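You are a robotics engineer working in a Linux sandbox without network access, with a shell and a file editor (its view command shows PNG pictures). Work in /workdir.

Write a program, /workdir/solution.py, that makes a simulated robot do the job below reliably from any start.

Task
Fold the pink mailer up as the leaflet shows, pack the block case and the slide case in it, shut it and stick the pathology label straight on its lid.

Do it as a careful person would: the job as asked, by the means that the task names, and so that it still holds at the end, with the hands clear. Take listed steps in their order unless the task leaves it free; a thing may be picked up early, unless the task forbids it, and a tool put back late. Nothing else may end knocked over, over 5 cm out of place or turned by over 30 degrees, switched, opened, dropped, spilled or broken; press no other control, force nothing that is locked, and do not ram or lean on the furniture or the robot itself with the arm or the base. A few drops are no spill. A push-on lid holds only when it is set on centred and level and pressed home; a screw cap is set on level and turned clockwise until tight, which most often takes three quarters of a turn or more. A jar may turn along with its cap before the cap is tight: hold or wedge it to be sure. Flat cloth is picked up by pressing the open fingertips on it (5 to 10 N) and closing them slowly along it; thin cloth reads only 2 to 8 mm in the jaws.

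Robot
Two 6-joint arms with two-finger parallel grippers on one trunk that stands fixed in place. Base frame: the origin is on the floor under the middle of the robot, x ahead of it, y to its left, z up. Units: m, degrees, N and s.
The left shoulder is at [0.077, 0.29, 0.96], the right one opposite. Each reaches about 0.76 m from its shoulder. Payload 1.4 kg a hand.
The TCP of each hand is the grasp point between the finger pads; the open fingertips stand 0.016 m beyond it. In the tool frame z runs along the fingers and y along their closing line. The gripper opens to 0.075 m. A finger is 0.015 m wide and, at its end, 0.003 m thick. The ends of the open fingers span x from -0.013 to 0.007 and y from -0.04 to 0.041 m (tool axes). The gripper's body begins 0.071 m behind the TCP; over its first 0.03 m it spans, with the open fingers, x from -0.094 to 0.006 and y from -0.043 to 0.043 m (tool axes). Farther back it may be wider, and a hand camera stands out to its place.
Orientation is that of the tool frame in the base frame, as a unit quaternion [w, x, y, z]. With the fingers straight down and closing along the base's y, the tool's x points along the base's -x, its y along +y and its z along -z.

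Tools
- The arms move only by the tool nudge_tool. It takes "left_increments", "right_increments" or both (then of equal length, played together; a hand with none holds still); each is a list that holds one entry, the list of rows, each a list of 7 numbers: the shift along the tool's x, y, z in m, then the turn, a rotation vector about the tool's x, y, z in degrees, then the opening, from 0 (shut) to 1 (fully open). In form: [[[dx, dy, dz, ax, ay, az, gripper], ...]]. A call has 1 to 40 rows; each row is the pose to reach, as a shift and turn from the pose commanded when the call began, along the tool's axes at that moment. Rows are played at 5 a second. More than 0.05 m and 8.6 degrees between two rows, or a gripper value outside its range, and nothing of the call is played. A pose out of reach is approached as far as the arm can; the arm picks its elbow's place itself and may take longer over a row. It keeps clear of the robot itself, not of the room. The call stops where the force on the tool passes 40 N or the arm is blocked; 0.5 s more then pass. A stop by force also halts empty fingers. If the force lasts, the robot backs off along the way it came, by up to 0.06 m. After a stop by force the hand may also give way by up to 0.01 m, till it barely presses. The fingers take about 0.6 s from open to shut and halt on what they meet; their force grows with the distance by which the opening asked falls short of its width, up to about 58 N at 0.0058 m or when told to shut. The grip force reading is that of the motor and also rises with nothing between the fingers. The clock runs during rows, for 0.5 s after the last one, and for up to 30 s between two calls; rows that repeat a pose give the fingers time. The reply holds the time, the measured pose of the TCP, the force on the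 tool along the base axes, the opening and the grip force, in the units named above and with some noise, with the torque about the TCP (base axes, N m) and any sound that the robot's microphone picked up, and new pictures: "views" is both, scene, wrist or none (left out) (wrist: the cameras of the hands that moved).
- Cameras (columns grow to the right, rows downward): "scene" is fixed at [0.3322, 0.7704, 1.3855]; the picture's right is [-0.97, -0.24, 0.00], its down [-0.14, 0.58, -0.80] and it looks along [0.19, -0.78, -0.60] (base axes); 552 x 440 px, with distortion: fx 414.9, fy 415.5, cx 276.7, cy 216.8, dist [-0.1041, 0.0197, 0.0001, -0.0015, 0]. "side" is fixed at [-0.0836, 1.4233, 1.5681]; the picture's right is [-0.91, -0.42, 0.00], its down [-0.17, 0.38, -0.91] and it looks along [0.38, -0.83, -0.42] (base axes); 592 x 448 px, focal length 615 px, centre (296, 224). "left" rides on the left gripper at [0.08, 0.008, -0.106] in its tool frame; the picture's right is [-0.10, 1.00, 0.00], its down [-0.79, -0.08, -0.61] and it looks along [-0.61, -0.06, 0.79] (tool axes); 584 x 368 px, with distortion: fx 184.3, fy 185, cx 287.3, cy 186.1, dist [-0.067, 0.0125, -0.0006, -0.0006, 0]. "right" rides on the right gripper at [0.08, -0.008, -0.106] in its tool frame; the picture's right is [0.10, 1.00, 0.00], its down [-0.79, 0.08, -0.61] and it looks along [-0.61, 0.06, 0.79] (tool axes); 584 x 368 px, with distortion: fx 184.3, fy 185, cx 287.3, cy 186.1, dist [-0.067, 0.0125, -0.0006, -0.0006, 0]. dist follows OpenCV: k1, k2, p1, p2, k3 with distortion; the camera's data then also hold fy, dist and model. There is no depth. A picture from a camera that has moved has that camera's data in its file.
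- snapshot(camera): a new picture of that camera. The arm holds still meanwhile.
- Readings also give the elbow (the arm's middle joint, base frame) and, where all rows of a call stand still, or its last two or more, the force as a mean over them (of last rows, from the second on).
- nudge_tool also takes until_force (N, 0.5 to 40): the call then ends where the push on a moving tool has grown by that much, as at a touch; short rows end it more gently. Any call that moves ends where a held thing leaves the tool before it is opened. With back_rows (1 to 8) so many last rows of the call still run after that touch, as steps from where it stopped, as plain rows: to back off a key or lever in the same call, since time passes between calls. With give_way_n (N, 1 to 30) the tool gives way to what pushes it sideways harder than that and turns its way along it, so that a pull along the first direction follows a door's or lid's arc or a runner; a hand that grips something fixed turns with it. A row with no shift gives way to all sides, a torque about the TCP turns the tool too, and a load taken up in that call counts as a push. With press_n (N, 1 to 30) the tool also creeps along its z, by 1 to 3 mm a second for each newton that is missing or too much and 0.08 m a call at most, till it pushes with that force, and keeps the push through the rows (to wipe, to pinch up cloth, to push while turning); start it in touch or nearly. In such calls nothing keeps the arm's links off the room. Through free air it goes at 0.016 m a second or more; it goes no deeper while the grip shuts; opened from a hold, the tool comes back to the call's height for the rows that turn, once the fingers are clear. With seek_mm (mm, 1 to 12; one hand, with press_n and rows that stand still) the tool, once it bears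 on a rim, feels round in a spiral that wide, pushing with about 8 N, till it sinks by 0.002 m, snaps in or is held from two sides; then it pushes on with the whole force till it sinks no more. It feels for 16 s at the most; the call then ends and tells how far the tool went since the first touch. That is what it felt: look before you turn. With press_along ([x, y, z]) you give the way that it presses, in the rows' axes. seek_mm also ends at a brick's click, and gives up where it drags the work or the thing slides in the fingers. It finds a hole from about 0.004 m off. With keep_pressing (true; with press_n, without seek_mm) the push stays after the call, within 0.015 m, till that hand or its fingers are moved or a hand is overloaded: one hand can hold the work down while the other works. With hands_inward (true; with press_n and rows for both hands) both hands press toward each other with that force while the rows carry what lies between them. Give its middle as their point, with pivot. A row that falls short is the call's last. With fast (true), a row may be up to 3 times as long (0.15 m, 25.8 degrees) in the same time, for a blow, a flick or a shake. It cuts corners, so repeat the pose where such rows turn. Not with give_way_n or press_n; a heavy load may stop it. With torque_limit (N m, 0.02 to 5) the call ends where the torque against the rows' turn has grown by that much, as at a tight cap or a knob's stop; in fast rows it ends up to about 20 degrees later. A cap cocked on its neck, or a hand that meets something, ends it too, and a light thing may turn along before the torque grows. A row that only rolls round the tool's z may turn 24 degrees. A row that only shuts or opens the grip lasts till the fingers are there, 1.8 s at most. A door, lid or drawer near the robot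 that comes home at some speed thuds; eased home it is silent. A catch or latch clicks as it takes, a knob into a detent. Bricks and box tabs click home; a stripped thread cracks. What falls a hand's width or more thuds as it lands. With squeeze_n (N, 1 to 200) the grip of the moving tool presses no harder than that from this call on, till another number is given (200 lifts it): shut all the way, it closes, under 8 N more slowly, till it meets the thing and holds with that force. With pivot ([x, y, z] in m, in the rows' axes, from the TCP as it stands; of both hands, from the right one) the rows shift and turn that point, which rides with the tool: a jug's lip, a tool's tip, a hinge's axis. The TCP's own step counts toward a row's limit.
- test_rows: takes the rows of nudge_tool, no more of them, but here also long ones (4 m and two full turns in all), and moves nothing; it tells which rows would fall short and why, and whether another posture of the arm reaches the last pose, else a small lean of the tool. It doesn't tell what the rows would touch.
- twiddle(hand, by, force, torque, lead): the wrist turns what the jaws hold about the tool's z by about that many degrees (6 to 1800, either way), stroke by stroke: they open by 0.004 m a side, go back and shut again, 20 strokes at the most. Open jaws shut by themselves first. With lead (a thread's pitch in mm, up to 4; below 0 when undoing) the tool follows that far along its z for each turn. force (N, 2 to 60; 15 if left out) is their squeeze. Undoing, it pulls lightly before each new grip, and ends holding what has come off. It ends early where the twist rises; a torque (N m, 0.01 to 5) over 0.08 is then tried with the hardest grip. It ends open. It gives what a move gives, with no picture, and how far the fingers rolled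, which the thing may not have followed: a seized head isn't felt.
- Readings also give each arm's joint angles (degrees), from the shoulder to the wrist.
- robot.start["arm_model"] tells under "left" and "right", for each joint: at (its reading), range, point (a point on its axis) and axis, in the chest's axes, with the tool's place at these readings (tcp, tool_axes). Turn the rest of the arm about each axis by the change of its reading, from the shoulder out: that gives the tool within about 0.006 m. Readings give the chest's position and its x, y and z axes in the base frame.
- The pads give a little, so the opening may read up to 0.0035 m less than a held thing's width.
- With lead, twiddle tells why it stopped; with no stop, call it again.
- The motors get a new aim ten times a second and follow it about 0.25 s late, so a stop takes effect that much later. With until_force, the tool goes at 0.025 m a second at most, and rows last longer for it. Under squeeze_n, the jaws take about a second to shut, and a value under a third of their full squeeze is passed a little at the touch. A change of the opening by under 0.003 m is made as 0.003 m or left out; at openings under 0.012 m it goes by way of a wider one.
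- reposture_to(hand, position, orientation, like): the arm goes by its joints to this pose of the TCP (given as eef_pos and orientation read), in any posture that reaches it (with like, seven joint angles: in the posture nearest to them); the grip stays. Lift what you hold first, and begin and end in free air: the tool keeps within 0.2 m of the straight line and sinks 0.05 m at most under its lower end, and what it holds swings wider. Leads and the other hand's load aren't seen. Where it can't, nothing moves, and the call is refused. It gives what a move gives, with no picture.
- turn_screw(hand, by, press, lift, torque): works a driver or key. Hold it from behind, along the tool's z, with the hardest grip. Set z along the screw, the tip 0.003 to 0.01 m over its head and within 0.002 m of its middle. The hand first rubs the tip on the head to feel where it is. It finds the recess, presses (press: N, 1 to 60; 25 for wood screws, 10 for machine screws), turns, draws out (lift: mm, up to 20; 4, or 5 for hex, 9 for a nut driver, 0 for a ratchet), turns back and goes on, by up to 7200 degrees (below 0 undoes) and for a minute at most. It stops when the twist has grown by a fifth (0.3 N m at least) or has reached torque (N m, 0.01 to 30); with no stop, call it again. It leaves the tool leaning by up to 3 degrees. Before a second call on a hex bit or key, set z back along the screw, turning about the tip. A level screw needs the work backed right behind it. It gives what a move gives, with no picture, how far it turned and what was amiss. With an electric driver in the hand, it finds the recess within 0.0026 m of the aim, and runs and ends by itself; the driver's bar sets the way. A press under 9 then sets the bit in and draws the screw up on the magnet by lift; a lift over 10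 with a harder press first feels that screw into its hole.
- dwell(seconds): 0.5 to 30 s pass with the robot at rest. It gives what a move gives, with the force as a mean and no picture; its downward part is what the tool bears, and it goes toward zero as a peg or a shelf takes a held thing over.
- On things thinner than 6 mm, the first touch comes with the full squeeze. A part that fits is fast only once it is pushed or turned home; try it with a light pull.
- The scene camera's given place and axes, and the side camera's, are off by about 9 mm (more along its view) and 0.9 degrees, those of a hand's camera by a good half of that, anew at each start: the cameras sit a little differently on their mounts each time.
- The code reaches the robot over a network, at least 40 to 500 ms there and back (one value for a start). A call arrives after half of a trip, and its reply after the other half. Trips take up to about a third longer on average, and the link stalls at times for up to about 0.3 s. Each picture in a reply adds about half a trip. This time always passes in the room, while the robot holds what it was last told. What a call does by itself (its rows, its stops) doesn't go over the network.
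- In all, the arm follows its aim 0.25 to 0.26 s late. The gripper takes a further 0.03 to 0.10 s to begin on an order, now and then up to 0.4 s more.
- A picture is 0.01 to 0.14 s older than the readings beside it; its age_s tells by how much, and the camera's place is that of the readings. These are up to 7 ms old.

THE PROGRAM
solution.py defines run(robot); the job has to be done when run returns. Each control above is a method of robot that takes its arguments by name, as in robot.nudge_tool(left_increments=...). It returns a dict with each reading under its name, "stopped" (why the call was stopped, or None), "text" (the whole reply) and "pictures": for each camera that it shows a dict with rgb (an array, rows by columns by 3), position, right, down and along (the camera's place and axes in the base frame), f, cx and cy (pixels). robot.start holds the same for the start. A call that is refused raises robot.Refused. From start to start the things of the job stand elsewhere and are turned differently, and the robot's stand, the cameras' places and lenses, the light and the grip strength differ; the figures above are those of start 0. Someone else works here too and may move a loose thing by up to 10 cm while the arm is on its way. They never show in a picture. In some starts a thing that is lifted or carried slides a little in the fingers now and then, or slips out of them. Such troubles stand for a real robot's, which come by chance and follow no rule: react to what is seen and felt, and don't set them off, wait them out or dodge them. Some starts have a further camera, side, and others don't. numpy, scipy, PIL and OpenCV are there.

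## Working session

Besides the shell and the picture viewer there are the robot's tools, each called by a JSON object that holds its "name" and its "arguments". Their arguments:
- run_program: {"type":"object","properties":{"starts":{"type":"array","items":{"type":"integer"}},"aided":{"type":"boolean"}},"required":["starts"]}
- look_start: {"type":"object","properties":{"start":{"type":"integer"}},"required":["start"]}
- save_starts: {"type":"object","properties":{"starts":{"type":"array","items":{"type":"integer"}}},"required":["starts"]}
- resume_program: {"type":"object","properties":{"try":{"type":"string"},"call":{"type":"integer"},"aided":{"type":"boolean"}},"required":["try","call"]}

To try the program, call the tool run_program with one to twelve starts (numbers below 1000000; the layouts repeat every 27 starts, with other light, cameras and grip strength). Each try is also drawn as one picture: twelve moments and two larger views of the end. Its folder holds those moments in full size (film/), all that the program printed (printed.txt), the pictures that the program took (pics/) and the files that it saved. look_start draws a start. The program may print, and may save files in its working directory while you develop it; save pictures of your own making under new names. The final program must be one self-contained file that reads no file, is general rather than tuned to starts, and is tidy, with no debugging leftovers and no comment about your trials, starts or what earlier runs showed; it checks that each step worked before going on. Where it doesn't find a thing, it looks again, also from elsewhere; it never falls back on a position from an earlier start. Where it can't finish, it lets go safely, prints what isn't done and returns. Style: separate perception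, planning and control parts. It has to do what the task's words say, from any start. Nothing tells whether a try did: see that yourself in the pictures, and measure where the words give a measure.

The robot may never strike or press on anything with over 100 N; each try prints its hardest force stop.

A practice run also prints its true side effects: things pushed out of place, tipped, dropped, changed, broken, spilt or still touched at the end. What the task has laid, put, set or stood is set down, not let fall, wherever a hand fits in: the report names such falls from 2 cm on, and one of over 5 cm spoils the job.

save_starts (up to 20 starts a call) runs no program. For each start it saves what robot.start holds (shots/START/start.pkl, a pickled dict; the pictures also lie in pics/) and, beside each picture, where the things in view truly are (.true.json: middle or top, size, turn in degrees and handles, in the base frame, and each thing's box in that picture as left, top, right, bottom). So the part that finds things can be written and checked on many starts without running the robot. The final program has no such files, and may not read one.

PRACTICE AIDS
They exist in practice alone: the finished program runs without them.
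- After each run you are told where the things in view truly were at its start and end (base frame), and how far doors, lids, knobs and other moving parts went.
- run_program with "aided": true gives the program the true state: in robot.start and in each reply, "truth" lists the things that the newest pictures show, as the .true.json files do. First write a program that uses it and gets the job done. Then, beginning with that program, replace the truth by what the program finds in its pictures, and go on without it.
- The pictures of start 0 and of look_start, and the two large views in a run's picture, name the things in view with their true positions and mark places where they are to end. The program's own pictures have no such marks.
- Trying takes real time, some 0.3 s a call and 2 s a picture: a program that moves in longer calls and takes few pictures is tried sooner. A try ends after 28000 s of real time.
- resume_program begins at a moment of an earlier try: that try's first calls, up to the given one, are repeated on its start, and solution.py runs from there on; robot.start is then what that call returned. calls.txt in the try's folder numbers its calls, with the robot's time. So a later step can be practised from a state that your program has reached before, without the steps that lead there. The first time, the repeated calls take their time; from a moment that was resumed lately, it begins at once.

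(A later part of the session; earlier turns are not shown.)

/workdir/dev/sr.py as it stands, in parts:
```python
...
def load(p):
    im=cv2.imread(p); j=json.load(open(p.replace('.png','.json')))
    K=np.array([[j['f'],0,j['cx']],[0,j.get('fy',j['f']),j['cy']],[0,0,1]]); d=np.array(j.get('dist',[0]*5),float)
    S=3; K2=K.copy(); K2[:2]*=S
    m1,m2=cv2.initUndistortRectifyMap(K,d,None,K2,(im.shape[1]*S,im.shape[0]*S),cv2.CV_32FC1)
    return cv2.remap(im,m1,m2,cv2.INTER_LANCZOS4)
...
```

```bash
cd /workdir && cat src/c_ctl.py src/e_plan.py
```

```text
# ----------------------------------------------------------------------------------------------
# Control
# ----------------------------------------------------------------------------------------------

# A place on a path: the tool's true pose, the gap of the jaws, the force that the tips are to
# exert, and the mm per row or the number of rows in which to get there. None keeps what was.
Way = namedtuple('Way', 'tool gap force step rows', defaults=(None, None, None, 20.0, None))
NO_FORCE = np.zeros(3)


def read_tool(reply, hand):
    w, x, y, z = reply[f'{hand}_orientation']
    return pose(Rotation.from_quat([x, y, z, w]).as_matrix(), np.multiply(reply[f'{hand}_eef_pos'], 1000))


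class Arm:
    """One arm's readings, its last orders and what is known of its errors."""

    def __init__(self, hand, reply):
        self.hand = hand
        self.offsets = np.zeros(6)
        self.read(reply)
        self.restart(read_tool(reply, hand))
        self.gap = self.width

    def read(self, reply):
        self.joints = solve(self.hand, read_tool(reply, self.hand))
        self.width = reply[f'{self.hand}_grip_width'] * 1000
        self.grip = reply[f'{self.hand}_grip_force']
        self.felt = np.array(reply[f'{self.hand}_ft_force'])

    def restart(self, command):
        self.command, self.goal, self.force, self.lead = command, self.tool, NO_FORCE, np.zeros(6)

    @property
    def tool(self):
        return forward(self.hand, self.joints + self.offsets)

    def expand(self, ways):
        """One (tool, gap, force) for each row."""
        rows, (tool, gap, force) = [], (self.goal, self.gap, self.force)
        for way in ways:
            end = [old if new is None else new for old, new in zip((tool, gap, force), way)]
            distance, angle = apart(tool, end[0])
            count = way.rows or max(1, int(np.ceil(max(distance / way.step, angle / 7))))
            for share in np.arange(1, count + 1) / count:
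                rows.append((blend(tool, end[0], share), gap + (end[1] - gap) * share,
                             force + (end[2] - force) * share))
            tool, gap, force = end
        return rows

    def commands(self, rows):
        """The poses to order so that the soft, sticking joints follow the rows."""
        if self.force.any():
            joints, lead = solve(self.hand, self.goal) - self.offsets, self.lead
        else:
            joints = self.joints
            lead = np.clip(solve(self.hand, self.command) - joints, -JOINT_PLAY, JOINT_PLAY)
        commands = []
        for tool, gap, force in rows:
            if joint_room(self.hand, tool) < -6:
                raise Failure(f'a pose is out of the {self.hand} arm\'s reach')
            true = solve(self.hand, tool)
            lead = np.clip(lead + 10 * (true - self.offsets - joints), -JOINT_PLAY, JOINT_PLAY)
            joints = true - self.offsets
            aim = joints + lead
            if force.any():
                aim = aim + yielding(self.hand, true, force)
            commands.append((forward(self.hand, np.clip(aim, *(JOINT_RANGE + (0.5, -0.5)).T)), gap))
        (self.goal, self.gap, self.force), self.lead = rows[-1], lead
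        return commands


class Arms(dict):
    """Moves both arms along paths."""

    def __init__(self, robot):
        super().__init__({hand: Arm(hand, robot.start) for hand in HANDS})
        self.robot = robot
        self.heard = ''

    def take(self, reply):
        for arm in self.values():
            arm.read(reply)
        self.heard += reply['text']
        return reply

    def move(self, hold=1, options=None, **paths):
        plans = {hand: self[hand].expand(ways) for hand, ways in paths.items()}
        count = max(map(len, plans.values())) + hold
        plans = {hand: self[hand].commands(rows + rows[-1:] * (count - len(rows)))
                 for hand, rows in plans.items()}
        rows = self.shortened(plans)
        for _ in range(len(rows) // 40 + 6):
            if not rows:
                return
            played = self.play(rows[:40], options or {})
            rows = rows[played:]
            rows = rows and self.shortened({hand: [row[hand] for row in rows] for hand in plans})
        raise Failure('a move was stopped again and again')

    def shortened(self, plans):
        """Rows for all hands that move, split where a step would be too long."""
        rows, last = [], {hand: self[hand].command for hand in plans}
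        for steps in zip(*plans.values()):
            row = dict(zip(plans, steps))
            lengths = [apart(last[hand], row[hand][0]) for hand in row]
            parts = int(max(max(distance / 48, angle / 8.4) for distance, angle in lengths)) + 1
            rows += [{hand: (blend(last[hand], tool, (part + 1) / parts), gap) for hand, (tool, gap) in row.items()}
                     for part in range(parts)]
            last = {hand: row[hand][0] for hand in row}
        return rows

    def play(self, rows, options):
        """Make one call. Returns how many rows are done with; card that slips off a finger stops it early."""
        increments = {}
        for hand in rows[0]:
            start = inverse(self[hand].command)
            increments[f'{hand}_increments'] = [[
                [*map(float, to_twist(start @ tool) / (1000, 1000, 1000, 1, 1, 1)),
                 float(np.clip(gap / STROKE, 0, 1))] for tool, gap in (row[hand] for row in rows)]]
            self[hand].command = rows[-1][hand][0]
        reply = self.take(self.robot.nudge_tool(**increments, **options))
        slipped = re.search(r'row (\d+).*held thing left', reply['stopped'] or '')
        if slipped:
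            for hand in rows[0]:
                self[hand].command = read_tool(reply, hand)
            return int(slipped[1]) - 1
        if reply['stopped'] or 'out of reach' in reply['text']:
            for hand in rows[0]:
                self[hand].restart(read_tool(reply, hand))
            raise Failure(f'a move was cut short: {reply["stopped"] or "out of reach"}')
        return len(rows)

    def settle(self, *hands, within=1.0):
        """Repeat the goal until the readings agree with it."""
        for _ in range(3):
            off = [hand for hand in hands if
                   np.linalg.norm(apply(self[hand].tool, TIP) - apply(self[hand].goal, TIP)) > within]
            if not off:
                break
            self.move(**{hand: [Way()] for hand in off})

    def wait(self, seconds):
        self.take(self.robot.dwell(seconds=seconds))


# ----------------------------------------------------------------------------------------------
# Planning
# ----------------------------------------------------------------------------------------------

UPRIGHT = np.array([[0, -1, 0], [-1, 0, 0], [0, 0, -1.0]])
PARK = {hand: pose(DOWN, (310, -340 * SIDES[hand], 930)) for hand in HANDS}
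FLAT_HELD = ('floor', 'left outer', 'right outer')
SHANK = np.tile(FINGER_CLOUD[:, 2] < 2, 2)
LIFT_TILT = 12
LIFT_GAP = 42.0
CREASE_MOMENT = 1.45

# A moment of some work: the hand's place, the mailer's shape and the panels that are touched.
Scene = namedtuple('Scene', 'way mailer touched')


def aim(back=0.0, right=0.0, spin=0.0):
    """A tool rotation in the mailer's frame: fingers down and closing along x, then spun about
    the vertical, then pointed toward the lid and toward the right by so many degrees."""
    return turn(Y, -right) @ turn(X, back) @ turn(Z, spin) @ UPRIGHT


def reaching(rotation, point, with_point=TIP):
    """The tool's pose that brings a point of the tool to a point in space."""
    return pose(rotation, point - rotation @ with_point)


def backed_off(tool, distance):
    return shifted(tool, -distance * tool[:3, 2])


def finger_point(rotation, facing, gap, depth=0.0):
    """The point of the tool, so far up the fingers, that meets a flap first when moved a given way.

    With open jaws it lies on the trailing finger's pad, with shut jaws on the leading side."""
    z = TIP[2] - depth
    back, thickness = np.interp(z, FINGER_Z, FINGER_BACK), np.interp(z, FINGER_Z, FINGER_THICKNESS)
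    along, across = facing @ rotation[:, :2]
    y = -np.sign(across) * gap / 2 if gap else np.clip(20 * across, -thickness, thickness)
    return np.array([np.clip(TIP[0] + 40 * along, back, 7), y, z])


def crease_moment(name):
    """The moment in N mm that it takes to fold a crease."""
    _, _, (x, y, _), outline = PANELS[name]
    return CREASE_MOMENT * np.ptp(outline @ (y, -x))


def rest_angle(angle):
    """Where a crease comes to rest after a short fold to an angle."""
    return 0.55 * (angle - 11)


class Swing:
    """The way of a finger that folds a flap about its crease from behind."""

    def __init__(self, mailer, name, spot, rotation, gap=0.0, anchor=None):
        parent, hinge, outward, _ = PANELS[name]
        frame = mailer.frames()[parent]
        self.mailer, self.name, self.gap = mailer, name, gap
        self.rotation = mailer.place[:3, :3] @ rotation
        self.outward, self.up = frame[:3, :3] @ outward, frame[:3, 2]
        self.length = (np.r_[spot, 0] - hinge) @ outward
        self.foot = apply(frame, (*spot, 0)) - self.length * self.outward
        self.moment = crease_moment(name)
        line = outward if anchor is None else np.r_[np.subtract(spot, anchor), 0]
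        self.skew = frame[:3, :3] @ (line / (line @ outward) - outward)

    def tool(self, out, up, depth=0.0, facing=None):
        point = finger_point(self.rotation, -self.outward if facing is None else facing, self.gap, depth)
        return reaching(self.rotation, self.foot + out * self.outward + up * self.up, point)

    def tip(self, tool):
        """How far out from the crease, and how high, the fingertip stands."""
        offset = apply(tool, finger_point(self.rotation, -self.outward, self.gap)) - self.foot
        return offset @ self.outward, offset @ self.up

    def way(self, angle, radius=None, depth=0.0, inward=0.0, load=1.0, step=7.0):
        """The finger, so far up from its tip, behind the flap: folding it and pushing toward the crease."""
        radius = radius or self.length
        along = cos(angle) * self.outward + sin(angle) * self.up
        across = cos(angle) * self.up - sin(angle) * self.outward
        tool = self.tool(radius * cos(angle) + HALF_CARD * sin(angle),
                         HALF_CARD + radius * sin(angle) - HALF_CARD * cos(angle),
                         depth, None if self.gap else across)
        return Way(tool, self.gap, load * self.moment / radius * across - inward * (along + self.skew), step)

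    def rolling(self, angle, depth, **options):
        """Like way, but so that nothing slides: the flap's edge rests so far up the finger
        until the flap has passed the finger's slope, and from there on the tip pushes."""
        slope = np.degrees(np.arctan2(-self.rotation[:, 2] @ self.up, -self.rotation[:, 2] @ self.outward))
        if angle < slope:
            return self.way(angle, depth=depth, inward=2 * (1 - angle / slope), **options)
        return self.way(angle, self.length - depth, **options)

    def scene(self, way, angle):
        return Scene(way, self.mailer.folded({self.name: angle}), (self.name,))


class Stance:
    """A hand's pose, with what is needed to judge the room around it."""

    def __init__(self, hand, tool, gap=0.0, force=NO_FORCE):
        self.hand, self.tool, self.gap, self.force = hand, tool, gap, force
        self.joint_room = joint_room(hand, tool)
        if self.joint_room < -6:
            return
        joints = solve(hand, tool)
        self.command = forward(hand, joints + yielding(hand, joints, force)) if force.any() else tool
        self.joint_room = min(self.joint_room, joint_room(hand, self.command))
        self.cloud = apply(tool, hand_cloud(gap))
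        self.centres = arm_spheres(hand, tool)[:13]

    def room_beside(self, other):
        if min(self.joint_room, other.joint_room) < -6:
            return -50.0
        room = arms_apart({self.hand: self.command, other.hand: other.command})
        room = max(room - 36, (room - 5) / 5)
        if apart(self.tool, other.tool)[0] > 450:
            return room
        for first, second in ((self, other), (other, self)):
            tree = cKDTree(first.cloud)
            room = min(room, (tree.query(second.centres)[0] - RADII[:13]).min())
        return min(room, tree.query(self.cloud, distance_upper_bound=60)[0].min() - 8, 50)


class Planner:
    """Judges poses and finds ways through free air."""

    def __init__(self, arms):
        self.arms = arms
        self.obstacles = []

    def stance(self, hand):
        arm = self.arms[hand]
        return Stance(hand, arm.goal, arm.gap, arm.force)

    def room(self, stance, mailer, other=None, touching=None):
        """The least room around a hand, in mm. The fingers may touch the panels named."""
        if stance.joint_room < -6:
            return stance.joint_room - 20
        cloud, fingers = stance.cloud, 2 * len(FINGER_CLOUD)
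        rooms = [3 * stance.joint_room, off_trunk(stance.hand, stance.command),
                 mailer.distance(stance.centres[-7:]) - 20]
        if touching is None:
            rooms += [cloud[:, 2].min() - mailer.place[2, 3], mailer.distance(cloud)]
        else:
            rooms += [cloud[fingers:, 2].min() - mailer.place[2, 3], mailer.distance(cloud[fingers:]),
                      2 * mailer.distance(cloud[:fingers][SHANK], touching) + 3]
        for place, half_size in self.obstacles:
            rooms.append((abs(apply(inverse(place), cloud)) - half_size).max(1).min())
        rooms.append(stance.room_beside(other or self.stance(OTHER[stance.hand])))
        self.why = np.round(rooms)
        return min(rooms)

    def choose(self, options, trial, enough=14):
        """The first option with room enough in all that trial yields for it, else the roomiest."""
        best = (-np.inf, None)
        for option in options:
            least = np.inf
            for index, room in enumerate(trial(*option)):
                if room < least: why = index, self.why
                least = min(least, room)
                if least <= best[0]:
                    break
            else:
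                best = (least, option, why)
            if best[0] >= enough:
                break
        print('   choose %.0f' % best[0], [o for o in best[1] if not hasattr(o, 'tool')], best[2])
        if best[0] < 0:
            raise Failure('there is no room for the hands')
        return best[1]

    def joint_line(self, hand, start, end):
        first, last = solve(hand, start), solve(hand, end)
        count = int(max(apart(start, end)[0] / 35, abs(last - first).max() / 6.5)) + 1
        return [forward(hand, first + (last - first) * (step + 1) / count) for step in range(count)]

    def route(self, hand, goal, gap, mailer):
        """Ways from where the hand is to a goal, around whatever stands between."""
        arm = self.arms[hand]
        if joint_room(hand, goal) < -6:
            raise Failure(f'a place is out of the {hand} arm\'s reach')
        wide = max(gap, arm.gap)

        def raised(tool, rise):
            for back in (0, 30, 60, 100):
                above = shifted(tool, rise * Z + back * unit((shoulder(hand) - tool[:3, 3]) * (1, 1, 0)))
                if joint_room(hand, above) > 0:
                    return [above]
            return []

        detours = [[]] + [raised(arm.goal, first) + middle + raised(goal, second)
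                          for middle in ([], [PARK[hand]])
                          for first, second in ((40, 40), (0, 90), (90, 0), (90, 90), (160, 160))]
        other = self.stance(OTHER[hand])

        def room_at(tool):
            return self.room(Stance(hand, tool, wide), mailer, other)

        enough = min(14, room_at(arm.goal) - 1, room_at(goal) - 1)
        best = (-np.inf, None)
        for detour in detours:
            stops = [arm.goal, *detour, goal]
            tools = [tool for a, b in zip(stops, stops[1:]) for tool in self.joint_line(hand, a, b)]
            room = min(map(room_at, tools))
            if room > best[0]:
                best = (room, tools)
            if room >= enough:
                break
        if best[0] < min(enough, 2):
            raise Failure(f'no free way for the {hand} hand')
        return [Way(tool, gap, NO_FORCE, rows=1) for tool in best[1]]
```

```bash
cd /workdir && cat src/f_job.py
```

```text
# ----------------------------------------------------------------------------------------------
# The job
# ----------------------------------------------------------------------------------------------


class Job:
    def __init__(self, robot):
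        self.arms = Arms(robot)
        self.planner = Planner(self.arms)
        self.mailer = None

    def assume(self, **angles):
        if 'FAKE' in globals(): self.arms.robot.angles.update({k.replace('_',' '):v for k,v in angles.items()}); self.look()

    def look(self):
        self.mailer = self.arms.robot.mailer()

    def turned(self, rotation):
        return self.mailer.place[:3, :3] @ rotation

    def travel(self, hand, goal, gap, then=()):
        self.arms.move(**{hand: self.planner.route(hand, goal, gap, self.mailer) + [*then]})

    def park(self, hand):
        self.travel(hand, PARK[hand], self.arms[hand].gap)

    def hold_down(self, hand, spots, force, works, backs=(0, 15, -15)):
        """Press the mailer on the table with shut fingers, clear of the work of the other hand.

        works gives the scenes of that work for each of its options. Returns one that leaves room."""
        stances = {option: [Stance(OTHER[hand], *scene.way[:3]) for scene in scenes]
                   for option, scenes in works.items()}

        def pressing(spot, back, inward, spin):
            rotation = self.turned(aim(back, -SIDES[hand] * inward, SIDES[hand] * spin))
            return Stance(hand, reaching(rotation, apply(self.mailer.place, (*spot, CARD))), 0.0, -force * Z)

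        def trial(option, *posture):
            holder = pressing(*posture)
            for worker, (_, mailer, touched) in zip(stances[option], works[option]):
                yield self.planner.room(worker, mailer, holder, touched)
                yield self.planner.room(holder, mailer, worker, FLAT_HELD)

        option, *posture = self.planner.choose(
            product(works, spots, backs, (30, 42, 18, 52), (0, 45, 90)), trial)
        holder, arm = pressing(*posture), self.arms[hand]
        if arm.force.any():
            if max(apart(arm.goal, holder.tool)) < 8:
                self.arms.move(**{hand: [Way(force=holder.force, rows=2)]})
                return option
            self.let_up(hand)
        self.travel(hand, shifted(holder.tool, 18 * Z), 0.0,
                    then=[Way(holder.tool, step=7), Way(force=holder.force, rows=3)])
        return option

    def let_up(self, hand):
        self.arms.move(hold=0, **{hand: [Way(force=NO_FORCE, rows=2), Way(shifted(self.arms[hand].goal, 25 * Z))]})

    def slide(self, target, spots, force=4.0):
        """Drag the flat blank under the shut fingers of both hands."""
        start = self.mailer.place

        def tools(share):
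            place = blend(start, target, share)
            return {hand: reaching(turn(Z, -90) @ aim(20, -SIDES[hand] * 20), apply(place, (*spots[hand], CARD)))
                    for hand in HANDS}

        for hand, tool in tools(0).items():
            self.travel(hand, shifted(tool, 25 * Z), 0.0)
        self.arms.move(**{hand: [Way(tool, step=7), Way(force=-force * Z, rows=2)] for hand, tool in tools(0).items()})
        show(self, 'pressed', *HANDS)
        count = int(max(apart(tools(0)[hand], tools(1)[hand])[0] for hand in HANDS) / 8) + 2
        paths = {hand: [] for hand in HANDS}
        for step in range(count):
            before, after = tools(step / count), tools((step + 1) / count)
            for hand in HANDS:
                drag = 0.6 * unit(after[hand][:3, 3] - before[hand][:3, 3])
                paths[hand].append(Way(after[hand], force=force * (drag - Z), rows=1))
        self.arms.move(**paths)
        show(self, 'slid', *HANDS)
        self.arms.move(**{hand: [Way(self.arms[hand].tool, force=-force * Z, rows=1), Way(force=NO_FORCE, rows=2),
                                 Way(shifted(self.arms[hand].tool, 30 * Z))] for hand in HANDS})

    def catch(self, hand, swing, push, angle):
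        """Take a flat flap's edge on a finger's pad, from the table, and bend the flap up."""
        arm, length, line = self.arms[hand], swing.length, swing.outward + swing.skew
        self.travel(hand, swing.tool(length + 6, 18), swing.gap, then=[
            Way(swing.tool(length + 6, 5), step=8), Way(swing.tool(length + 6, 0), force=-3 * Z, rows=3)])
        table = swing.tip(arm.tool)[1]
        swing.foot = swing.foot + table * Z
        self.arms.move(**{hand: [Way(swing.tool(length, 0), force=-3 * Z - 2 * line, rows=3),
                                 Way(force=-3 * Z - push * line, rows=3)]})
        edge = swing.tip(arm.tool)[0]
        self.arms.move(**{hand: [swing.way(1, inward=push, load=0.3)._replace(rows=3),
                                 swing.way(6, inward=push)._replace(rows=3), swing.way(22, inward=push, step=4),
                                 swing.way((22 + angle) / 2, inward=push), swing.way(angle, inward=push)]})
        out, up = swing.tip(arm.tool)
        print('   catch', swing.name, 'table %.1f edge %.1f r %.1f a %.1f' % (table, edge - length, np.hypot(out, up) - length, np.degrees(np.arctan2(up, out))))
        rest = rest_angle(angle)
        return [swing.way((angle + rest) / 2, inward=push / 2, load=0.5), swing.way(rest, load=0),
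                Way(swing.tool(length + 6, length * sin(rest) + 2), step=9)]

    def take_deeper(self, swing, angle, depth):
        """Ways from beside a flap that has sprung back to behind it, so far up the finger."""
        rest = rest_angle(angle)
        behind = swing.rolling(rest, depth, load=0.3)
        return [Way(shifted(behind.tool, 9 * swing.outward), step=9), behind, swing.rolling(rest + 18, depth)]

    def rise(self, hand, ways, height=30):
        """Play some ways and leave upward."""
        last = [self.arms[hand].goal, *(way.tool for way in ways if way.tool is not None)][-1]
        self.arms.move(hold=0, **{hand: [*ways, Way(shifted(last, height * Z), force=NO_FORCE)]})

    def pinch_way(self, mailer, name, spot, rotation, force=NO_FORCE, step=8):
        return Way(reaching(self.turned(rotation), mailer.point(name, *spot), PAD), 0.0, force, step)

    def raise_front(self, hand='left'):
        """Bend a front ear up so that a finger gets under it, raise the front wall there, and
        straighten the ear again, since it would jam on the side wall."""
        sign, name = SIDES[hand], f'{hand} front ear'
        ear = Swing(self.mailer, name, (128.3 * sign, -76), aim(0, -sign * LIFT_TILT), LIFT_GAP, (-25 * sign, -40))
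        wall = Swing(self.mailer, 'front', (103 * sign, -111.5), aim(15, 0, 90 * sign), 70.0, (60 * sign, 22))
        pinches = [self.pinch_way(self.mailer.folded({'front': 88, name: angle}), name, (107 * sign, -101),
                                  aim(0, 0, sign * (90 + angle))) for angle in (10, -28)]
        self.hold_down(OTHER[hand], [(-25 * sign, 24)], 30, {None: [
            ear.scene(ear.way(0, inward=6), 0), wall.scene(wall.way(0, inward=6), 0), wall.scene(wall.rolling(80, 16), 80)]})
        self.rise(hand, self.catch(hand, ear, 6, 44), 25)
        peek(self, hand); show(self, 'ear', hand)
        ways = self.catch(hand, wall, 5.5, 56)
        self.arms.move(**{hand: [*ways, *self.take_deeper(wall, 56, 16), wall.rolling(62, 16), wall.rolling(80, 16),
                                 pinches[0]._replace(gap=8.0, force=self.turned(3 * Y), rows=6)]})
        peek(self, hand); show(self, 'around', hand)
        self.arms.move(**{hand: [Way(gap=0.0, force=NO_FORCE, rows=2), Way(rows=1), pinches[1]]})
        peek(self, hand); show(self, 'rolled', hand)
        self.rise(hand, [Way(shifted(pinches[1].tool, self.turned(-15 * Y)), 45.0, rows=3)], 40)
        peek(self, hand); show(self, 'free', hand)

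    def bend(self, hand, way_at, angle, end, stride=28):
        """Follow a fold's arc, pushing the harder the more the finger lags. Returns the angle reached.

        way_at gives the way for an angle and a multiple of the fold's expected force."""
        arm, load = self.arms[hand], 1.1
        for _ in range(int((end - angle) / stride) + 3):
            target = min(angle + stride, end)
            self.arms.move(hold=0, **{hand: [way_at((angle + target) / 2, load), way_at(target, load)]})
            before, after = (apply(way_at(target + step, 1).tool, TIP) for step in (-2, 0))
            lag = (after - apply(arm.tool, TIP)) @ unit(after - before)
            angle = target - 2 * lag / np.linalg.norm(after - before)
            load = np.clip(load + 0.8 * TIP_STIFFNESS * lag / np.linalg.norm(way_at(target, 1).force), 0.4, 2.8)
            print('   bend %.0f: %.0f load %.1f' % (target, angle, load), end=''); show(self, '', hand)
            if angle > end - 4:
                break
        return angle

    def push_over(self, hand, swings, spots, depth, angle, seconds, force=30):
        """Fold a raised flap so far beyond square that it springs back to about square."""
        start = self.mailer.angles[swings[0].name]
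        swing = self.hold_down(OTHER[hand], spots, force, {swing: [
            swing.scene(swing.rolling(a, depth), a) for a in (angle, 100, start)] for swing in swings})
        behind = shifted(swing.rolling(start, depth).tool, 12 * swing.outward)
        self.travel(hand, backed_off(behind, depth + 15), 0.0, then=[
            Way(behind, step=10), swing.rolling(start, depth, load=0.3), swing.rolling(start + 15, depth)])
        self.bend(hand, lambda a, load: swing.rolling(a, depth, load=load), start + 15, angle)
        peek(self, hand); show(self, 'folded', *HANDS)
        self.arms.wait(seconds)
        back = [swing.rolling(a, depth, step=10, load=load) for a, load in ((135, 0.6), (105, 0.2), (76, 0))]
        self.arms.move(**{hand: back + [Way(backed_off(back[-1].tool, 35))]})
        peek(self, hand); show(self, 'released', hand)

    def set_front(self, hand='left'):
        sign = SIDES[hand]
        swings = [Swing(self.mailer, 'front', (60 * sign, -114.5), aim(back, -10 * sign, 90 * sign)) for back in (15, 5)]
        self.push_over(hand, swings, [(-25 * sign, 24)], 15, 150, 6)

    def set_front_ear(self, hand):
        """Pinch an ear of the standing front wall and turn it in, far enough for it to stay square."""
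        sign, name, wall = SIDES[hand], f'{hand} front ear', 86

        def scene(angle, spin=None, gap=0.0):
            mailer = self.mailer.folded({'front': wall, name: angle})
            rotation = aim(90 - wall, 0, sign * ((angle if spin is None else spin) - 90))
            way = self.pinch_way(mailer, name, (110 * sign, -99), rotation)
            return Scene(way._replace(gap=gap), mailer, (name, 'front'))

        start = self.mailer.angles[name]
        spin, = self.hold_down(OTHER[hand], [(-25 * sign, 24), (-50 * sign, 24)], 16, {
            (spin,): [scene(start, spin, 36), scene(90), scene(160)] for spin in (30, 40, 50)})
        around = scene(start, spin, 38).way
        self.travel(hand, backed_off(around.tool, 35), around.gap, then=[
            around, *(scene(start + share * (spin - start), spin, 17 * (1 - share)).way._replace(rows=2)
                      for share in (0, 0.5, 1)), Way(rows=1)])
        peek(self, hand); show(self, 'gripped', hand)
        self.arms.move(**{hand: [scene(angle).way for angle in np.linspace(spin, 162, 10)[1:]]})
        peek(self, hand); show(self, 'folded', hand)
        self.arms.wait(5)
        ways = [scene(angle).way for angle in np.linspace(162, 92, 6)[1:]]
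        self.rise(hand, [*ways, Way(gap=22.0, rows=1), Way(rows=1)], 35)
        peek(self, hand); show(self, 'free', hand)

    def start_back_ear(self, hand):
        sign = SIDES[hand]
        swing = Swing(self.mailer, f'{hand} back ear', (128.3 * sign, 76), aim(0, -sign * LIFT_TILT), LIFT_GAP, (-25 * sign, 40))
        self.hold_down(OTHER[hand], [(-25 * sign, 24), (-50 * sign, 24)], 24, {None: [swing.scene(swing.way(0, inward=6), 0)]})
        self.rise(hand, self.catch(hand, swing, 6, 52), 20)
        peek(self, hand); show(self, 'free', hand)

    def set_back_ear(self, hand):
        """Fold an ear of the lying back wall over, far enough for it to stay square."""
        sign = SIDES[hand]
        swings = [Swing(self.mailer, f'{hand} back ear', (128.3 * sign, 80), aim(back, -sign * 15)) for back in (15, 30)]
        self.push_over(hand, swings, [(-25 * sign, 24), (-50 * sign, 24)], 13, 166, 3, 20)

    def start_side(self, hand):
        """Bend a side wall up from the table, far enough for a finger to get behind it later."""
        sign = SIDES[hand]
        swing = Swing(self.mailer, f'{hand} outer', (215 * sign, -25), aim(0, -sign * LIFT_TILT), LIFT_GAP, (-25 * sign, 10))
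        if hand == 'right':
            self.hold_down(OTHER[hand], [(-25 * sign, 24), (-50 * sign, 24)], 20, {None: [swing.scene(swing.way(0, inward=5), 0)]})
        self.rise(hand, self.catch(hand, swing, 4.5, 44))
        peek(self, hand); show(self, 'free', hand)

    def raise_back(self, hand='left'):
        """Pinch a back ear and turn the back wall up by it, as far as the wrist allows.

        Returns whether the wall stands; the hand then keeps hold of it."""
        sign, name = SIDES[hand], f'{hand} back ear'
        start, ear = self.mailer.angles['back'], self.mailer.angles[name]

        def scene(wall, lean, gap=0.0):
            swung = np.interp(wall, (start, start + 30), (ear, 76)) if start > 15 else ear
            mailer = self.mailer.folded({'back': wall, name: swung})
            rotation = turn(X, wall) @ aim(lean - start, sign * (swung - 90))
            force = -np.interp(wall, (0, 50, 85), (3, 7, 11)) * Z
            way = self.pinch_way(mailer, name, (113 * sign, 91), rotation, NO_FORCE if gap else force)
            return Scene(way._replace(gap=gap), mailer, (name,))

        def trial(lean, end):
            for way, mailer, touched in (scene(start, lean, 30), scene(end, lean)):
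                yield self.planner.room(Stance(hand, *way[:3]), mailer, None, touched)

        if not self.arms[OTHER[hand]].force.any():
            self.hold_down(OTHER[hand], [(-102 * sign, 10)], 24, {None: [scene(86, start - 30)]}, (15, 25))
        lean, end = self.planner.choose(
            [(lean, min(86, start + 64 - lean)) for lean in (-14, -8, -3, 2, 8, 14, 20)], trial, enough=11)
        around, arm = scene(start, lean, 30).way, self.arms[hand]
        if arm.gap == 30:
            self.arms.move(**{hand: [around]})
        else:
            self.travel(hand, shifted(around.tool, self.turned((0, -30, 35))), around.gap, then=[around])
        self.arms.settle(hand)
        self.arms.move(**{hand: [Way(gap=0.0, rows=1), Way(rows=1)]})
        peek(self, hand); show(self, 'gripped', hand)
        self.arms.move(**{hand: [scene(wall, lean).way for wall in np.linspace(start, end, 9)]})
        peek(self, hand); show(self, 'raised', hand)
        if end < 86:
            self.arms.wait(3)
            self.arms.move(**{hand: [*(scene(wall, lean).way for wall in np.linspace(end, rest_angle(end), 4)),
                                     Way(force=NO_FORCE, rows=1), Way(gap=30.0, rows=1), Way(rows=1)]})
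            peek(self, hand); show(self, 'let go', hand)
        return end >= 86

    def roll_over(self, hand):
        """Raise a side wall and roll its inner half down over the ears until the tab locks."""
        sign = SIDES[hand]
        outer, top, inner = (f'{hand} {part}' for part in ('outer', 'top', 'inner'))
        spot, row = 198.0, -6.0

        def scene(wall, over, lean, load=1.0):
            mailer = self.mailer.folded({outer: wall, top: over / 2, inner: over / 2})
            frame = mailer.frames()[inner]
            rotation = self.turned(aim(lean * np.interp(wall, (30, 80), (0.3, 1)), -sign * np.interp(wall + over, (90, 170), (15, 0))))
            early = wall + over < 75
            point = apply(frame, (sign * (215 if early else spot), row, 0)) - 1.25 * frame[:3, 2]
            gap = np.clip(86 - sign * apply(inverse(mailer.place), point)[0] - 1.25 + np.interp(over, (90, 125), (12, 0)), 10, 70)
            gap = gap if over > 60 else 60.0
            finger = np.array([7, sign * (gap / 2 + 1.25), 16 - (215 - spot) * early])
            lever = spot - 150 if wall >= 90 else 115
            return Scene(Way(reaching(rotation, point, finger), gap, load * crease_moment(top) / lever * frame[:3, 2], 8),
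                         mailer, (outer, top, inner, f'{hand} front ear', f'{hand} back ear'))

        start, bent = self.mailer.angles[outer], self.mailer.angles[top] + self.mailer.angles[inner]
        path = [(start, bent), (start + 12, bent + 8), (45, 22), (62, 28), (78, 36), (90, 45), (90, 65), (90, 85), (90, 105),
                (90, 125), (90, 145), (90, 162), (90, 178)]

        def trial(lean):
            for wall, over in path[::-2]:
                way, mailer, touched = scene(wall, over, lean)
                yield self.planner.room(Stance(hand, *way[:3]), mailer, None, touched)

        lean, = self.planner.choose([(30,), (26,), (34,)], trial, enough=8)
        behind = shifted(scene(start, bent, lean).way.tool, self.turned(14 * sign * X))
        self.travel(hand, shifted(behind, 35 * Z), 60.0, then=[Way(behind, step=10), scene(start, bent, lean, 0.3).way])
        for part in (path[1:6], path[6:10], path[10:]):
            self.arms.move(**{hand: [scene(*point, lean).way for point in part]})
            peek(self, hand); show(self, 'roll %s' % (part[-1],), hand)

    def lock_side(self, hand):
        """Squeeze a rolled wall lightly and slide the pads down it, which draws the tab into its slot."""
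        arm, gap = self.arms[hand], 7.6
        self.arms.heard = ''
        for wanted in (15, 15, 19, 12, 19, 15):
            self.arms.move(**{hand: [Way(arm.tool, 14.0, NO_FORCE, rows=2), Way(rows=1), Way(gap=gap, rows=1), Way(rows=2)]})
            top, grip = arm.tool, arm.grip
            down = unit(top[:3, 2] - Z)
            for depth in (3, 8, 13, 19) if 6 < grip < 23 else ():
                self.arms.move(**{hand: [Way(shifted(top, depth * down), force=1.3 * grip * down, rows=3)]})
                print('gap %.1f grip %.1f' % (gap, grip), end=' '); show(self, 'dragged', hand)
                if 'click' in self.arms.heard:
                    self.arms.move(**{hand: [Way(arm.tool, 0.0, -16 * Z, rows=3)]})
                    return
                if (top[2, 3] - arm.tool[2, 3]) > 14 or np.linalg.norm(arm.felt) > 31:
                    break
            self.arms.move(**{hand: [Way(arm.tool, force=NO_FORCE, rows=3), Way(gap=14.0, rows=1), Way(top, step=8)]})
            gap += np.clip((grip - wanted) / 10, -1.5, 1.5)
        raise Failure(f'the {hand} side wall does not lock')

    def let_go(self, hand, gap, away):
        """Ease off, open the jaws and leave."""
        self.arms.move(hold=0, **{hand: [Way(force=NO_FORCE, rows=2), Way(gap=gap, rows=1), Way(rows=1),
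                                         Way(shifted(self.arms[hand].goal, away), step=14)]})
```

```bash
cd /workdir && cat src/h.py dev/m1.py dev/fake.py dev/lib.py dev/film.py
```

```text
# ---------------- development harness ----------------
import pickle, os, copy, signal
def _alarm(*a): raise SystemExit('WATCHDOG')
signal.signal(signal.SIGALRM,_alarm)
np.set_printoptions(precision=1, suppress=True, linewidth=170)
TRUTH_NAME={n:'pink mailer '+{'front':'front wall','back':'back wall','tuck':'tuck flap'}.get(n,n.replace('outer','outer wall').replace('inner','inner wall').replace(' top',' wall top').replace(' wing',' lid wing')) for n in CREASES}
SHORT={n:{'front':'F','back':'B','lid':'Lid','tuck':'Tk'}.get(n,''.join(w[0] for w in n.split()).upper()) for n in CREASES}
OFF20={'left':[-0.26,0.24,0.19,-0.66,-0.73,-3.51],'right':[-0.32,0.16,0.36,-0.32,-0.59,-1.27]}
class Spy:
    def __init__(s,robot,n=0):
        s.r=robot; s.start=robot.start; signal.alarm(240); s.Refused=robot.Refused; s.n=n; s.truth={}; s.angles=dict.fromkeys(CREASES,0.); s.fresh=set(); s.time=0; s.note(robot.start); s.pics=[]
    def note(s,r):
        s.time=r.get('time',s.time)
        if 'left_ft_force' in r: s.last=r
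        if r.get('truth'):
            s.fresh=set()
            for t in r['truth']: s.truth[t['name']]=t
            for n in CREASES:
                for t in r['truth']:
                    if t['name']==TRUTH_NAME[n]: s.angles[n]=t['now']; s.fresh.add(n)
    def __getattr__(s,name):
        f=getattr(s.r,name)
        def call(**k):
            signal.alarm(900); r=f(**k); s.n+=1; s.note(r); signal.alarm(240)
            if s.n>1500: raise SystemExit('TOO MANY CALLS')
            if name!='test_rows':
                for l in r['text'].split('\n'):
                    if l and name!='snapshot' and not l.startswith(('left_','right_','chest','time','left joints','right joints','truth')): print('   >>',s.n,l[:160])
            return r
        return call
    def mailer(s):
        t=s.truth['pink mailer']; B=flat_pose(t['centre'][0]*1e3,t['centre'][1]*1e3,t['yaw'],740)
        return Mailer(B,s.angles)
    def text(s):
        t=s.truth.get('pink mailer')
        if not t: return ''
        return 'M(%.0f %.0f %.0f|%g t%g) '%(*np.multiply(t['centre'],1e3)-(0,0,740),t['yaw'],t['tilt'])+' '.join('%s=%.0f%s'%(SHORT[n],a,'' if n in s.fresh else '?') for n,a in s.angles.items() if abs(a)>1.5)
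def show(job,tag,*hands):
    s=job.arms.robot; Bi=inverse(job.mailer.place); f=lambda v:'['+' '.join('%.1f'%x for x in v)+']'; o=[]
    for h in hands:
        a=job.arms[h]; p=apply(Bi@a.tool,TIP)
        o.append('%s%s e%s F%s w%.1f'%(h[0].upper(),f(p),f(p-apply(Bi@a.goal,TIP)),f(Bi[:3,:3]@s.last[h+'_ft_force']),a.width))
    print(s.n,'%.0fs'%s.time,tag,*o,s.text(),flush=True)
def plain(v): return {"__m":1,"place":v.place,"angles":v.angles} if isinstance(v,Mailer) else v
def unplain(v): return Mailer(v["place"],v["angles"]) if isinstance(v,dict) and "__m" in v else v
def checkpoint(job,name):
    s=job.arms.robot; own=lambda o:{k:plain(v) for k,v in o.__dict__.items() if k not in('arms','eyes','robot','planner')}
    pickle.dump(dict(n=s.n,arms={h:job.arms[h].__dict__ for h in HANDS},job=own(job),planner=own(job.planner),angles=s.angles,truth=s.truth,eyes=own(job.eyes) if hasattr(job,'eyes') else {}),open(f'ck_{name}.pkl','wb'))
    print(f'== checkpoint {name} call {s.n} {s.time:.0f}s',s.text(),flush=True)
def restore(job,path):
    d=pickle.load(open('/workdir/runs/'+path+'.pkl','rb')); s=job.arms.robot
    s.n=d['n']; s.angles=d['angles']; s.truth=d['truth']
    for o,k in((job,'job'),(job.planner,'planner'),(getattr(job,'eyes',None),'eyes')):
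        if o is not None: o.__dict__.update({a:unplain(b) for a,b in d[k].items()})
    for h in HANDS:
        job.arms[h].__dict__.update(d['arms'][h])
        if 'FAKE' in globals(): FAKE.cmd[h]=job.arms[h].command; FAKE.nudge_tool(**{h+'_increments':[[[0]*6+[job.arms[h].gap/75]]]})
    if 'FAKE' not in globals(): s.note(s.start)

def peek(job,*cams):
    for c in cams or ('scene',): job.arms.robot.snapshot(camera=c)
    job.look()
def run(robot):
    job=Job(Spy(robot)); restore(job,'044_start20/ck_side'); A=job.arms
    job.roll_over('left'); job.lock_side('left'); job.assume(left_outer=90,left_top=85,left_inner=95); checkpoint(job,'box')
    for hand in HANDS: job.let_go(hand,24,-80*job.arms[hand].goal[:3,2]); peek(job,hand); show(job,'free',hand)
    job.park('left'); job.park('right'); peek(job,'scene'); checkpoint(job,'free')
    t=job.arms.robot.truth['pathology label']; L=flat_pose(t['centre'][0]*1e3,t['centre'][1]*1e3,t['yaw'],823); data=[]
    for back,spin,right,tip in ((25,0,0,(0,-90,50)),(55,0,0,(0,-70,10)),(70,90,0,(0,-75,0)),(70,90,0,(-50,-75,0)),(45,0,-35,(60,-60,20))):
        job.travel('right',reaching(L[:3,:3]@aim(back,right,spin),apply(L,tip)),75.)
        r=job.arms.robot.snapshot(camera='right'); data.append((r['pictures']['right'],A['right'].tool,A['right'].joints))
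    pickle.dump(data,open('data.pkl','wb'))
# kinematic stand-in for the robot: runs solution.py offline to catch planning errors.  fake.py START [ckpt]
import sys,pickle,json,os,numpy as np
from scipy.spatial.transform import Rotation as R_
os.makedirs('/tmp/fake',exist_ok=True); os.chdir('/tmp/fake')
G={'__name__':'sol'}; exec(compile(open(os.environ.get('SOL','/workdir/solution.py')).read(),'solution.py','exec'),G)
class Fake:
    class Refused(Exception): pass
    def __init__(s,n):
        s.start=pickle.load(open(f'/workdir/shots/{n}/start.pkl','rb')); s.r={k:v for k,v in s.start.items() if k!='pictures'}
        s.start['truth']=json.load(open(f'/workdir/shots/{n}/pics/000_scene.true.json'))['things']; s.r['truth']=[]
        s.cmd={h:G['read_tool'](s.start,h) for h in('left','right')}; s.r['text']=''; s.r['stopped']=None
    def nudge_tool(s,**k):
        n=max(len(v[0]) for a,v in k.items() if 'incre' in a); worst=1e9
        for i in range(n):
            T={h:s.cmd[h]@G['from_twist'](np.array(k[h+'_increments'][0][i][:6])*[1e3,1e3,1e3,1,1,1]) if h+'_increments' in k else s.cmd[h] for h in s.cmd}
            worst=min(worst,G['arms_apart'](T))
        if worst<float(os.environ.get('AP',5)): print('   !! arms apart %.0f'%worst)
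        for h in s.cmd:
            if h+'_increments' in k:
                rows=np.array(k[h+'_increments'][0]); assert len(rows)<=40
                s.cmd[h]=M=s.cmd[h]@G['from_twist'](rows[-1,:6]*[1e3,1e3,1e3,1,1,1])
                arm=ARMS.get(h)
                if arm is not None: M=G['forward'](h,G['solve'](h,arm.goal)-arm.offsets)
                if 1: x,y,z,w=R_.from_matrix(M[:3,:3]).as_quat()
                s.r[h+'_eef_pos']=M[:3,3]/1e3; s.r[h+'_orientation']=[w,x,y,z]; s.r[h+'_grip_width']=max(rows[-1,6]*.075,.002)
        s.r['time']+=len(rows)*.2+.7; s.r['text']='chest click'; s.r['left_grip_force']=s.r['right_grip_force']=15.; return dict(s.r)
    def test_rows(s,**k): return dict(text='')
    def dwell(s,seconds): s.r['time']+=seconds; return dict(s.r)
    def snapshot(s,camera): return dict(text='',stopped=None,pictures={camera:s.start['pictures'].get(camera)})
ARMS={}; init=G['Arm'].__init__
def _init(a,hand,*r): init(a,hand,*r); ARMS[hand]=a
G['Arm'].__init__=_init
f=Fake(int(sys.argv[1]))
if len(sys.argv)>2:
    import __main__; __main__.Arm=G['Arm']
G['FAKE']=f; G['run'](f)
import glob,sys,pickle
for _f in sorted(glob.glob('/workdir/src/[a-g]_*.py')): exec(compile(open(_f).read(),_f,'exec'))
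np.set_printoptions(precision=1, suppress=True, linewidth=170)
class _A:
    def __init__(s,h): s.goal=PARK[h]; s.gap=0; s.force=NO_FORCE
PL=Planner({h:_A(h) for h in HANDS})
import sys,glob,cv2,numpy as np,os
# film.py [run] pattern... : montage of the run's pictures
run=sorted(glob.glob('runs/*'))[-1]; a=sys.argv[1:]
if a and os.path.isdir('runs/'+a[0]): run='runs/'+a.pop(0)
fs=[f for p in (a or ['pics/*']) for f in sorted(glob.glob(f'{run}/{p}.png' if '/' in p else f'{run}/pics/{p}.png')) if not os.path.basename(f).startswith('000_')]
fs=fs[-12:] if len(fs)>12 else fs; ims=[]
for f in fs:
    im=cv2.imread(f)
    if 'left' in f or 'right' in f: im=im[::-1,::-1].copy()
    im=(255*(im/255.)**.75).astype(np.uint8); s=min(584/im.shape[1],440/im.shape[0]); im=cv2.resize(im,None,fx=s,fy=s,interpolation=cv2.INTER_AREA)
    t=np.zeros((440,584,3),np.uint8); t[:im.shape[0],:im.shape[1]]=im; cv2.putText(t,os.path.basename(f)[:-4],(4,16),0,.55,(0,255,255),2); ims.append(t)
nc=3 if len(ims)>4 else 2
while len(ims)%nc: ims.append(ims[0]*0)
rows=[np.hstack(ims[i:i+nc]) for i in range(0,len(ims),nc)]; rows=[r[:np.nonzero(r.any((1,2)))[0].max()+1] for r in rows]
cv2.imwrite('v/a.png',np.vstack(rows)); print(run,len(fs))
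```

View /workdir/v/leaflet.png

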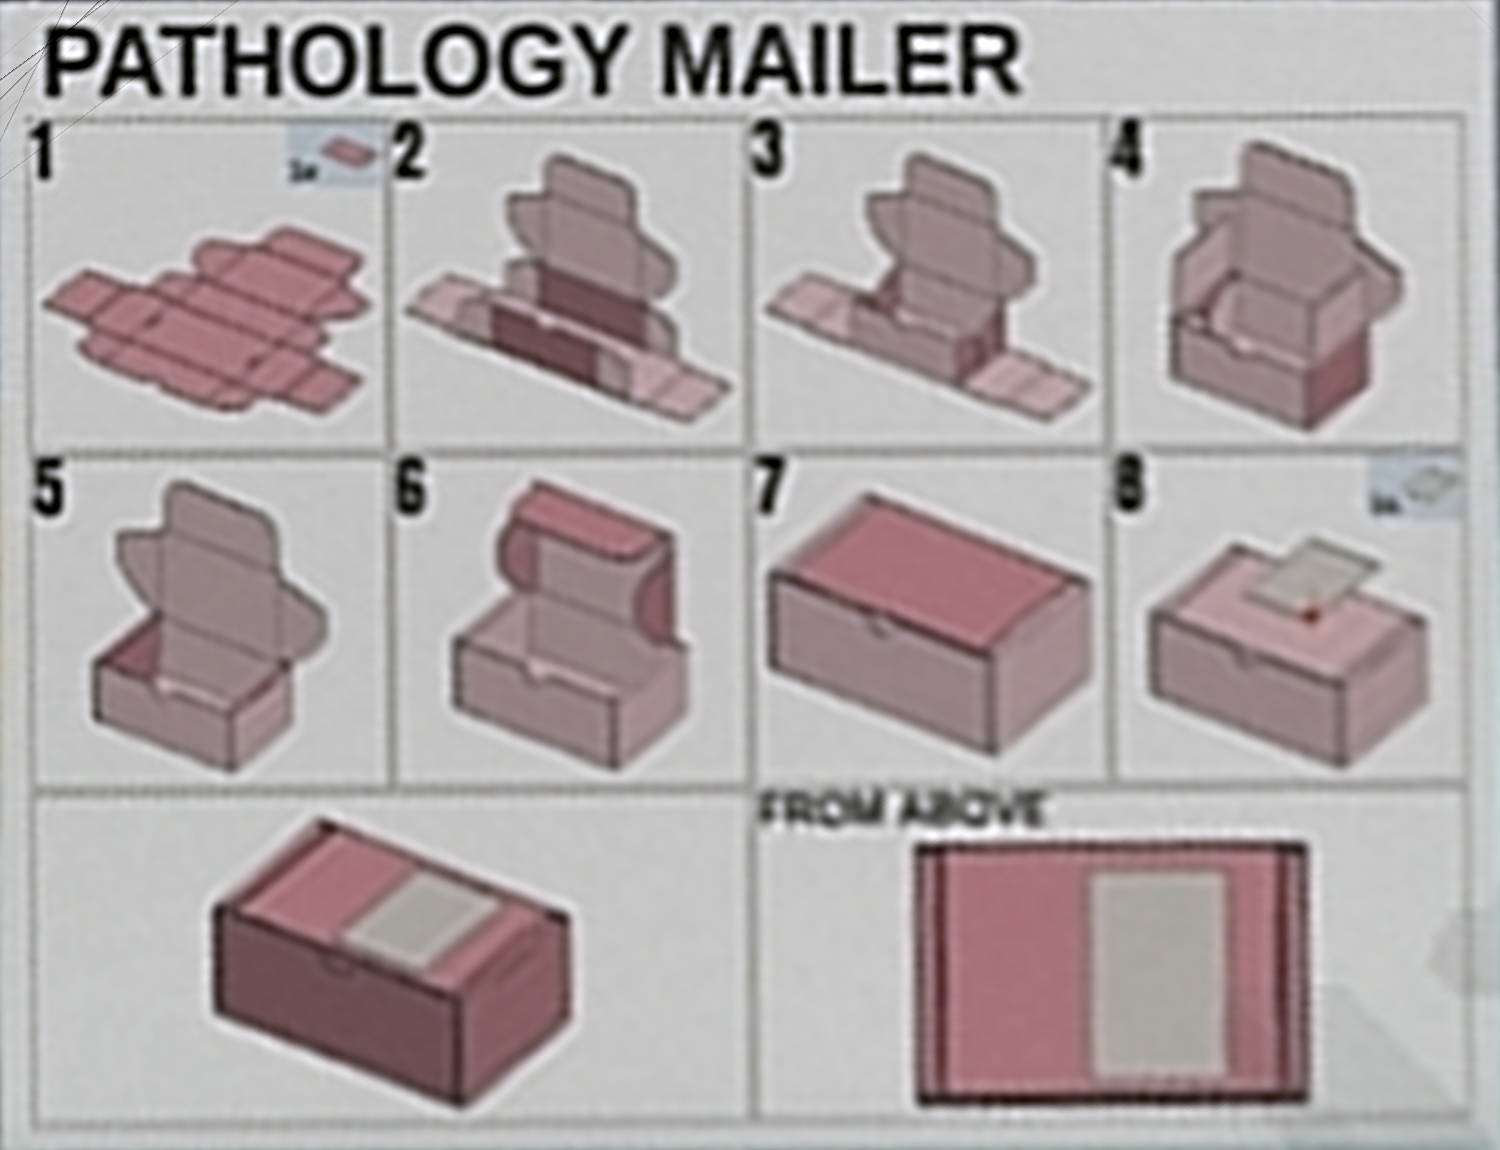

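```bash
cd /workdir && ls runs/046_start20 runs/046_start20/pics && tail -30 runs/046_start20/printed.txt && python3 dev/film.py 046_start20 && cat shots/20/pics/000_scene.true.json | python3 -c "
import json,sys
d=json.load(sys.stdin)
for t in d['things']:
    if 'mailer ' not in t['name']: print(t)
"
```

```text
runs/046_start20:
calls.txt
ck_box.pkl
ck_free.pkl
data.pkl
film
film.png
pics
printed.txt
solution.py

runs/046_start20/pics:
203_left.json
203_left.png
206_left.json
206_left.png
208_left.json
208_left.png
210_left.json
210_left.png
216_left.json
216_left.png
218_right.json
218_right.png
221_scene.json
221_scene.png
223_right.json
223_right.png
225_right.json
225_right.png
227_right.json
227_right.png
229_right.json
229_right.png
231_right.json
231_right.png
   choose 11 [30] (1, array([148.,  58.,  20.,  81.,  14.,  32.,  11.]))
160 392s roll (90, 45) L[-81.8 -3.8 99.1] e[0.5 -2.6 -4.5] F[-2.6 -1.4 1.4] w60.0 M(407 66 2|-92 t0) F=88 B=87? RFE=90 RBE=90 RO=90 RT=85 RI=96 LFE=94 LBE=77? LO=90 LT=30 LI=13
162 395s roll (90, 125) L[-70.3 -5.6 42.7] e[-7.2 -4.4 -4.2] F[0.6 0.5 1.8] w45.7 M(407 66 1|-92 t0) F=89 B=87? RFE=90 RBE=90 RO=90 RT=85 RI=96 LFE=92 LBE=90 LO=88 LT=89 LI=40
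164 398s roll (90, 178) L[-79.7 -4.7 29.2] e[0.0 -2.4 6.6] F[2.1 -5.6 14.9] w14.7 M(408 66 1|-92 t0) F=89 B=87? RFE=90 RBE=90 RO=90 RT=85 RI=96 LFE=90 LBE=90 LO=90 LT=74 LI=96
   >> 166 heard: click
gap 7.6 grip 7.5 166 402s dragged L[-80.9 -5.1 28.1] e[-1.8 -0.8 -0.7] F[-0.6 -5.1 11.9] w9.5 M(408 66 1|-92 t0) F=89 B=87? RFE=90 RBE=90 RO=90 RT=85 RI=95 LFE=90 LBE=90 LO=90 LT=80 LI=101
== checkpoint box call 167 403s M(408 66 1|-92 t0) F=89 B=87? RFE=90 RBE=90 RO=90 RT=85 RI=95 LFE=90 LBE=90 LO=90 LT=80 LI=101
169 406s free L[-78.1 -42.6 99.1] e[2.0 1.7 1.2] F[0.5 1.1 -0.5] w23.5 M(408 66 1|-92 t0) F=89 B=88 RFE=90 RBE=90 RO=90 RT=85 RI=95 LFE=89 LBE=90? LO=90 LT=79 LI=100
171 410s free R[81.0 -38.2 76.2] e[-2.7 2.9 -0.5] F[1.2 1.0 0.2] w24.5 M(408 65 1|-92 t0) F=89 B=88? RFE=90 RBE=89 RO=90 RT=84 RI=95 LFE=90 LBE=90? LO=90 LT=79 LI=100
== checkpoint free call 174 416s M(408 65 1|-92 t0) F=89 B=89 RFE=90 RBE=89? RO=90? RT=84 RI=95? LFE=90 LBE=90? LO=90 LT=79 LI=100
runs/046_start20 12
{'name': 'pink mailer', 'centre': [0.389, 0.033, 0.741], 'size': [0.166, 0.103, 0.003], 'yaw': -87.0, 'tilt': 0, 'foot_top_z': [0.74, 0.743], 'box': [284, 261, 335, 311]}
{'name': 'block case', 'centre': [0.563, -0.236, 0.758], 'size': [0.072, 0.046, 0.02], 'yaw': -87.0, 'tilt': 0, 'foot_top_z': [0.748, 0.768], 'box': [256, 201, 277, 221]}
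{'name': 'slide case', 'centre': [0.491, -0.24, 0.757], 'size': [0.084, 0.032, 0.018], 'yaw': -87.0, 'tilt': 0, 'foot_top_z': [0.748, 0.766], 'box': [284, 203, 299, 224]}
{'name': 'pathology label', 'centre': [0.664, -0.231, 0.823], 'size': [0.06, 0.085, 0.0], 'yaw': -87.0, 'tilt': 0, 'foot_top_z': [0.822, 0.824], 'box': [214, 182, 248, 195]}
```

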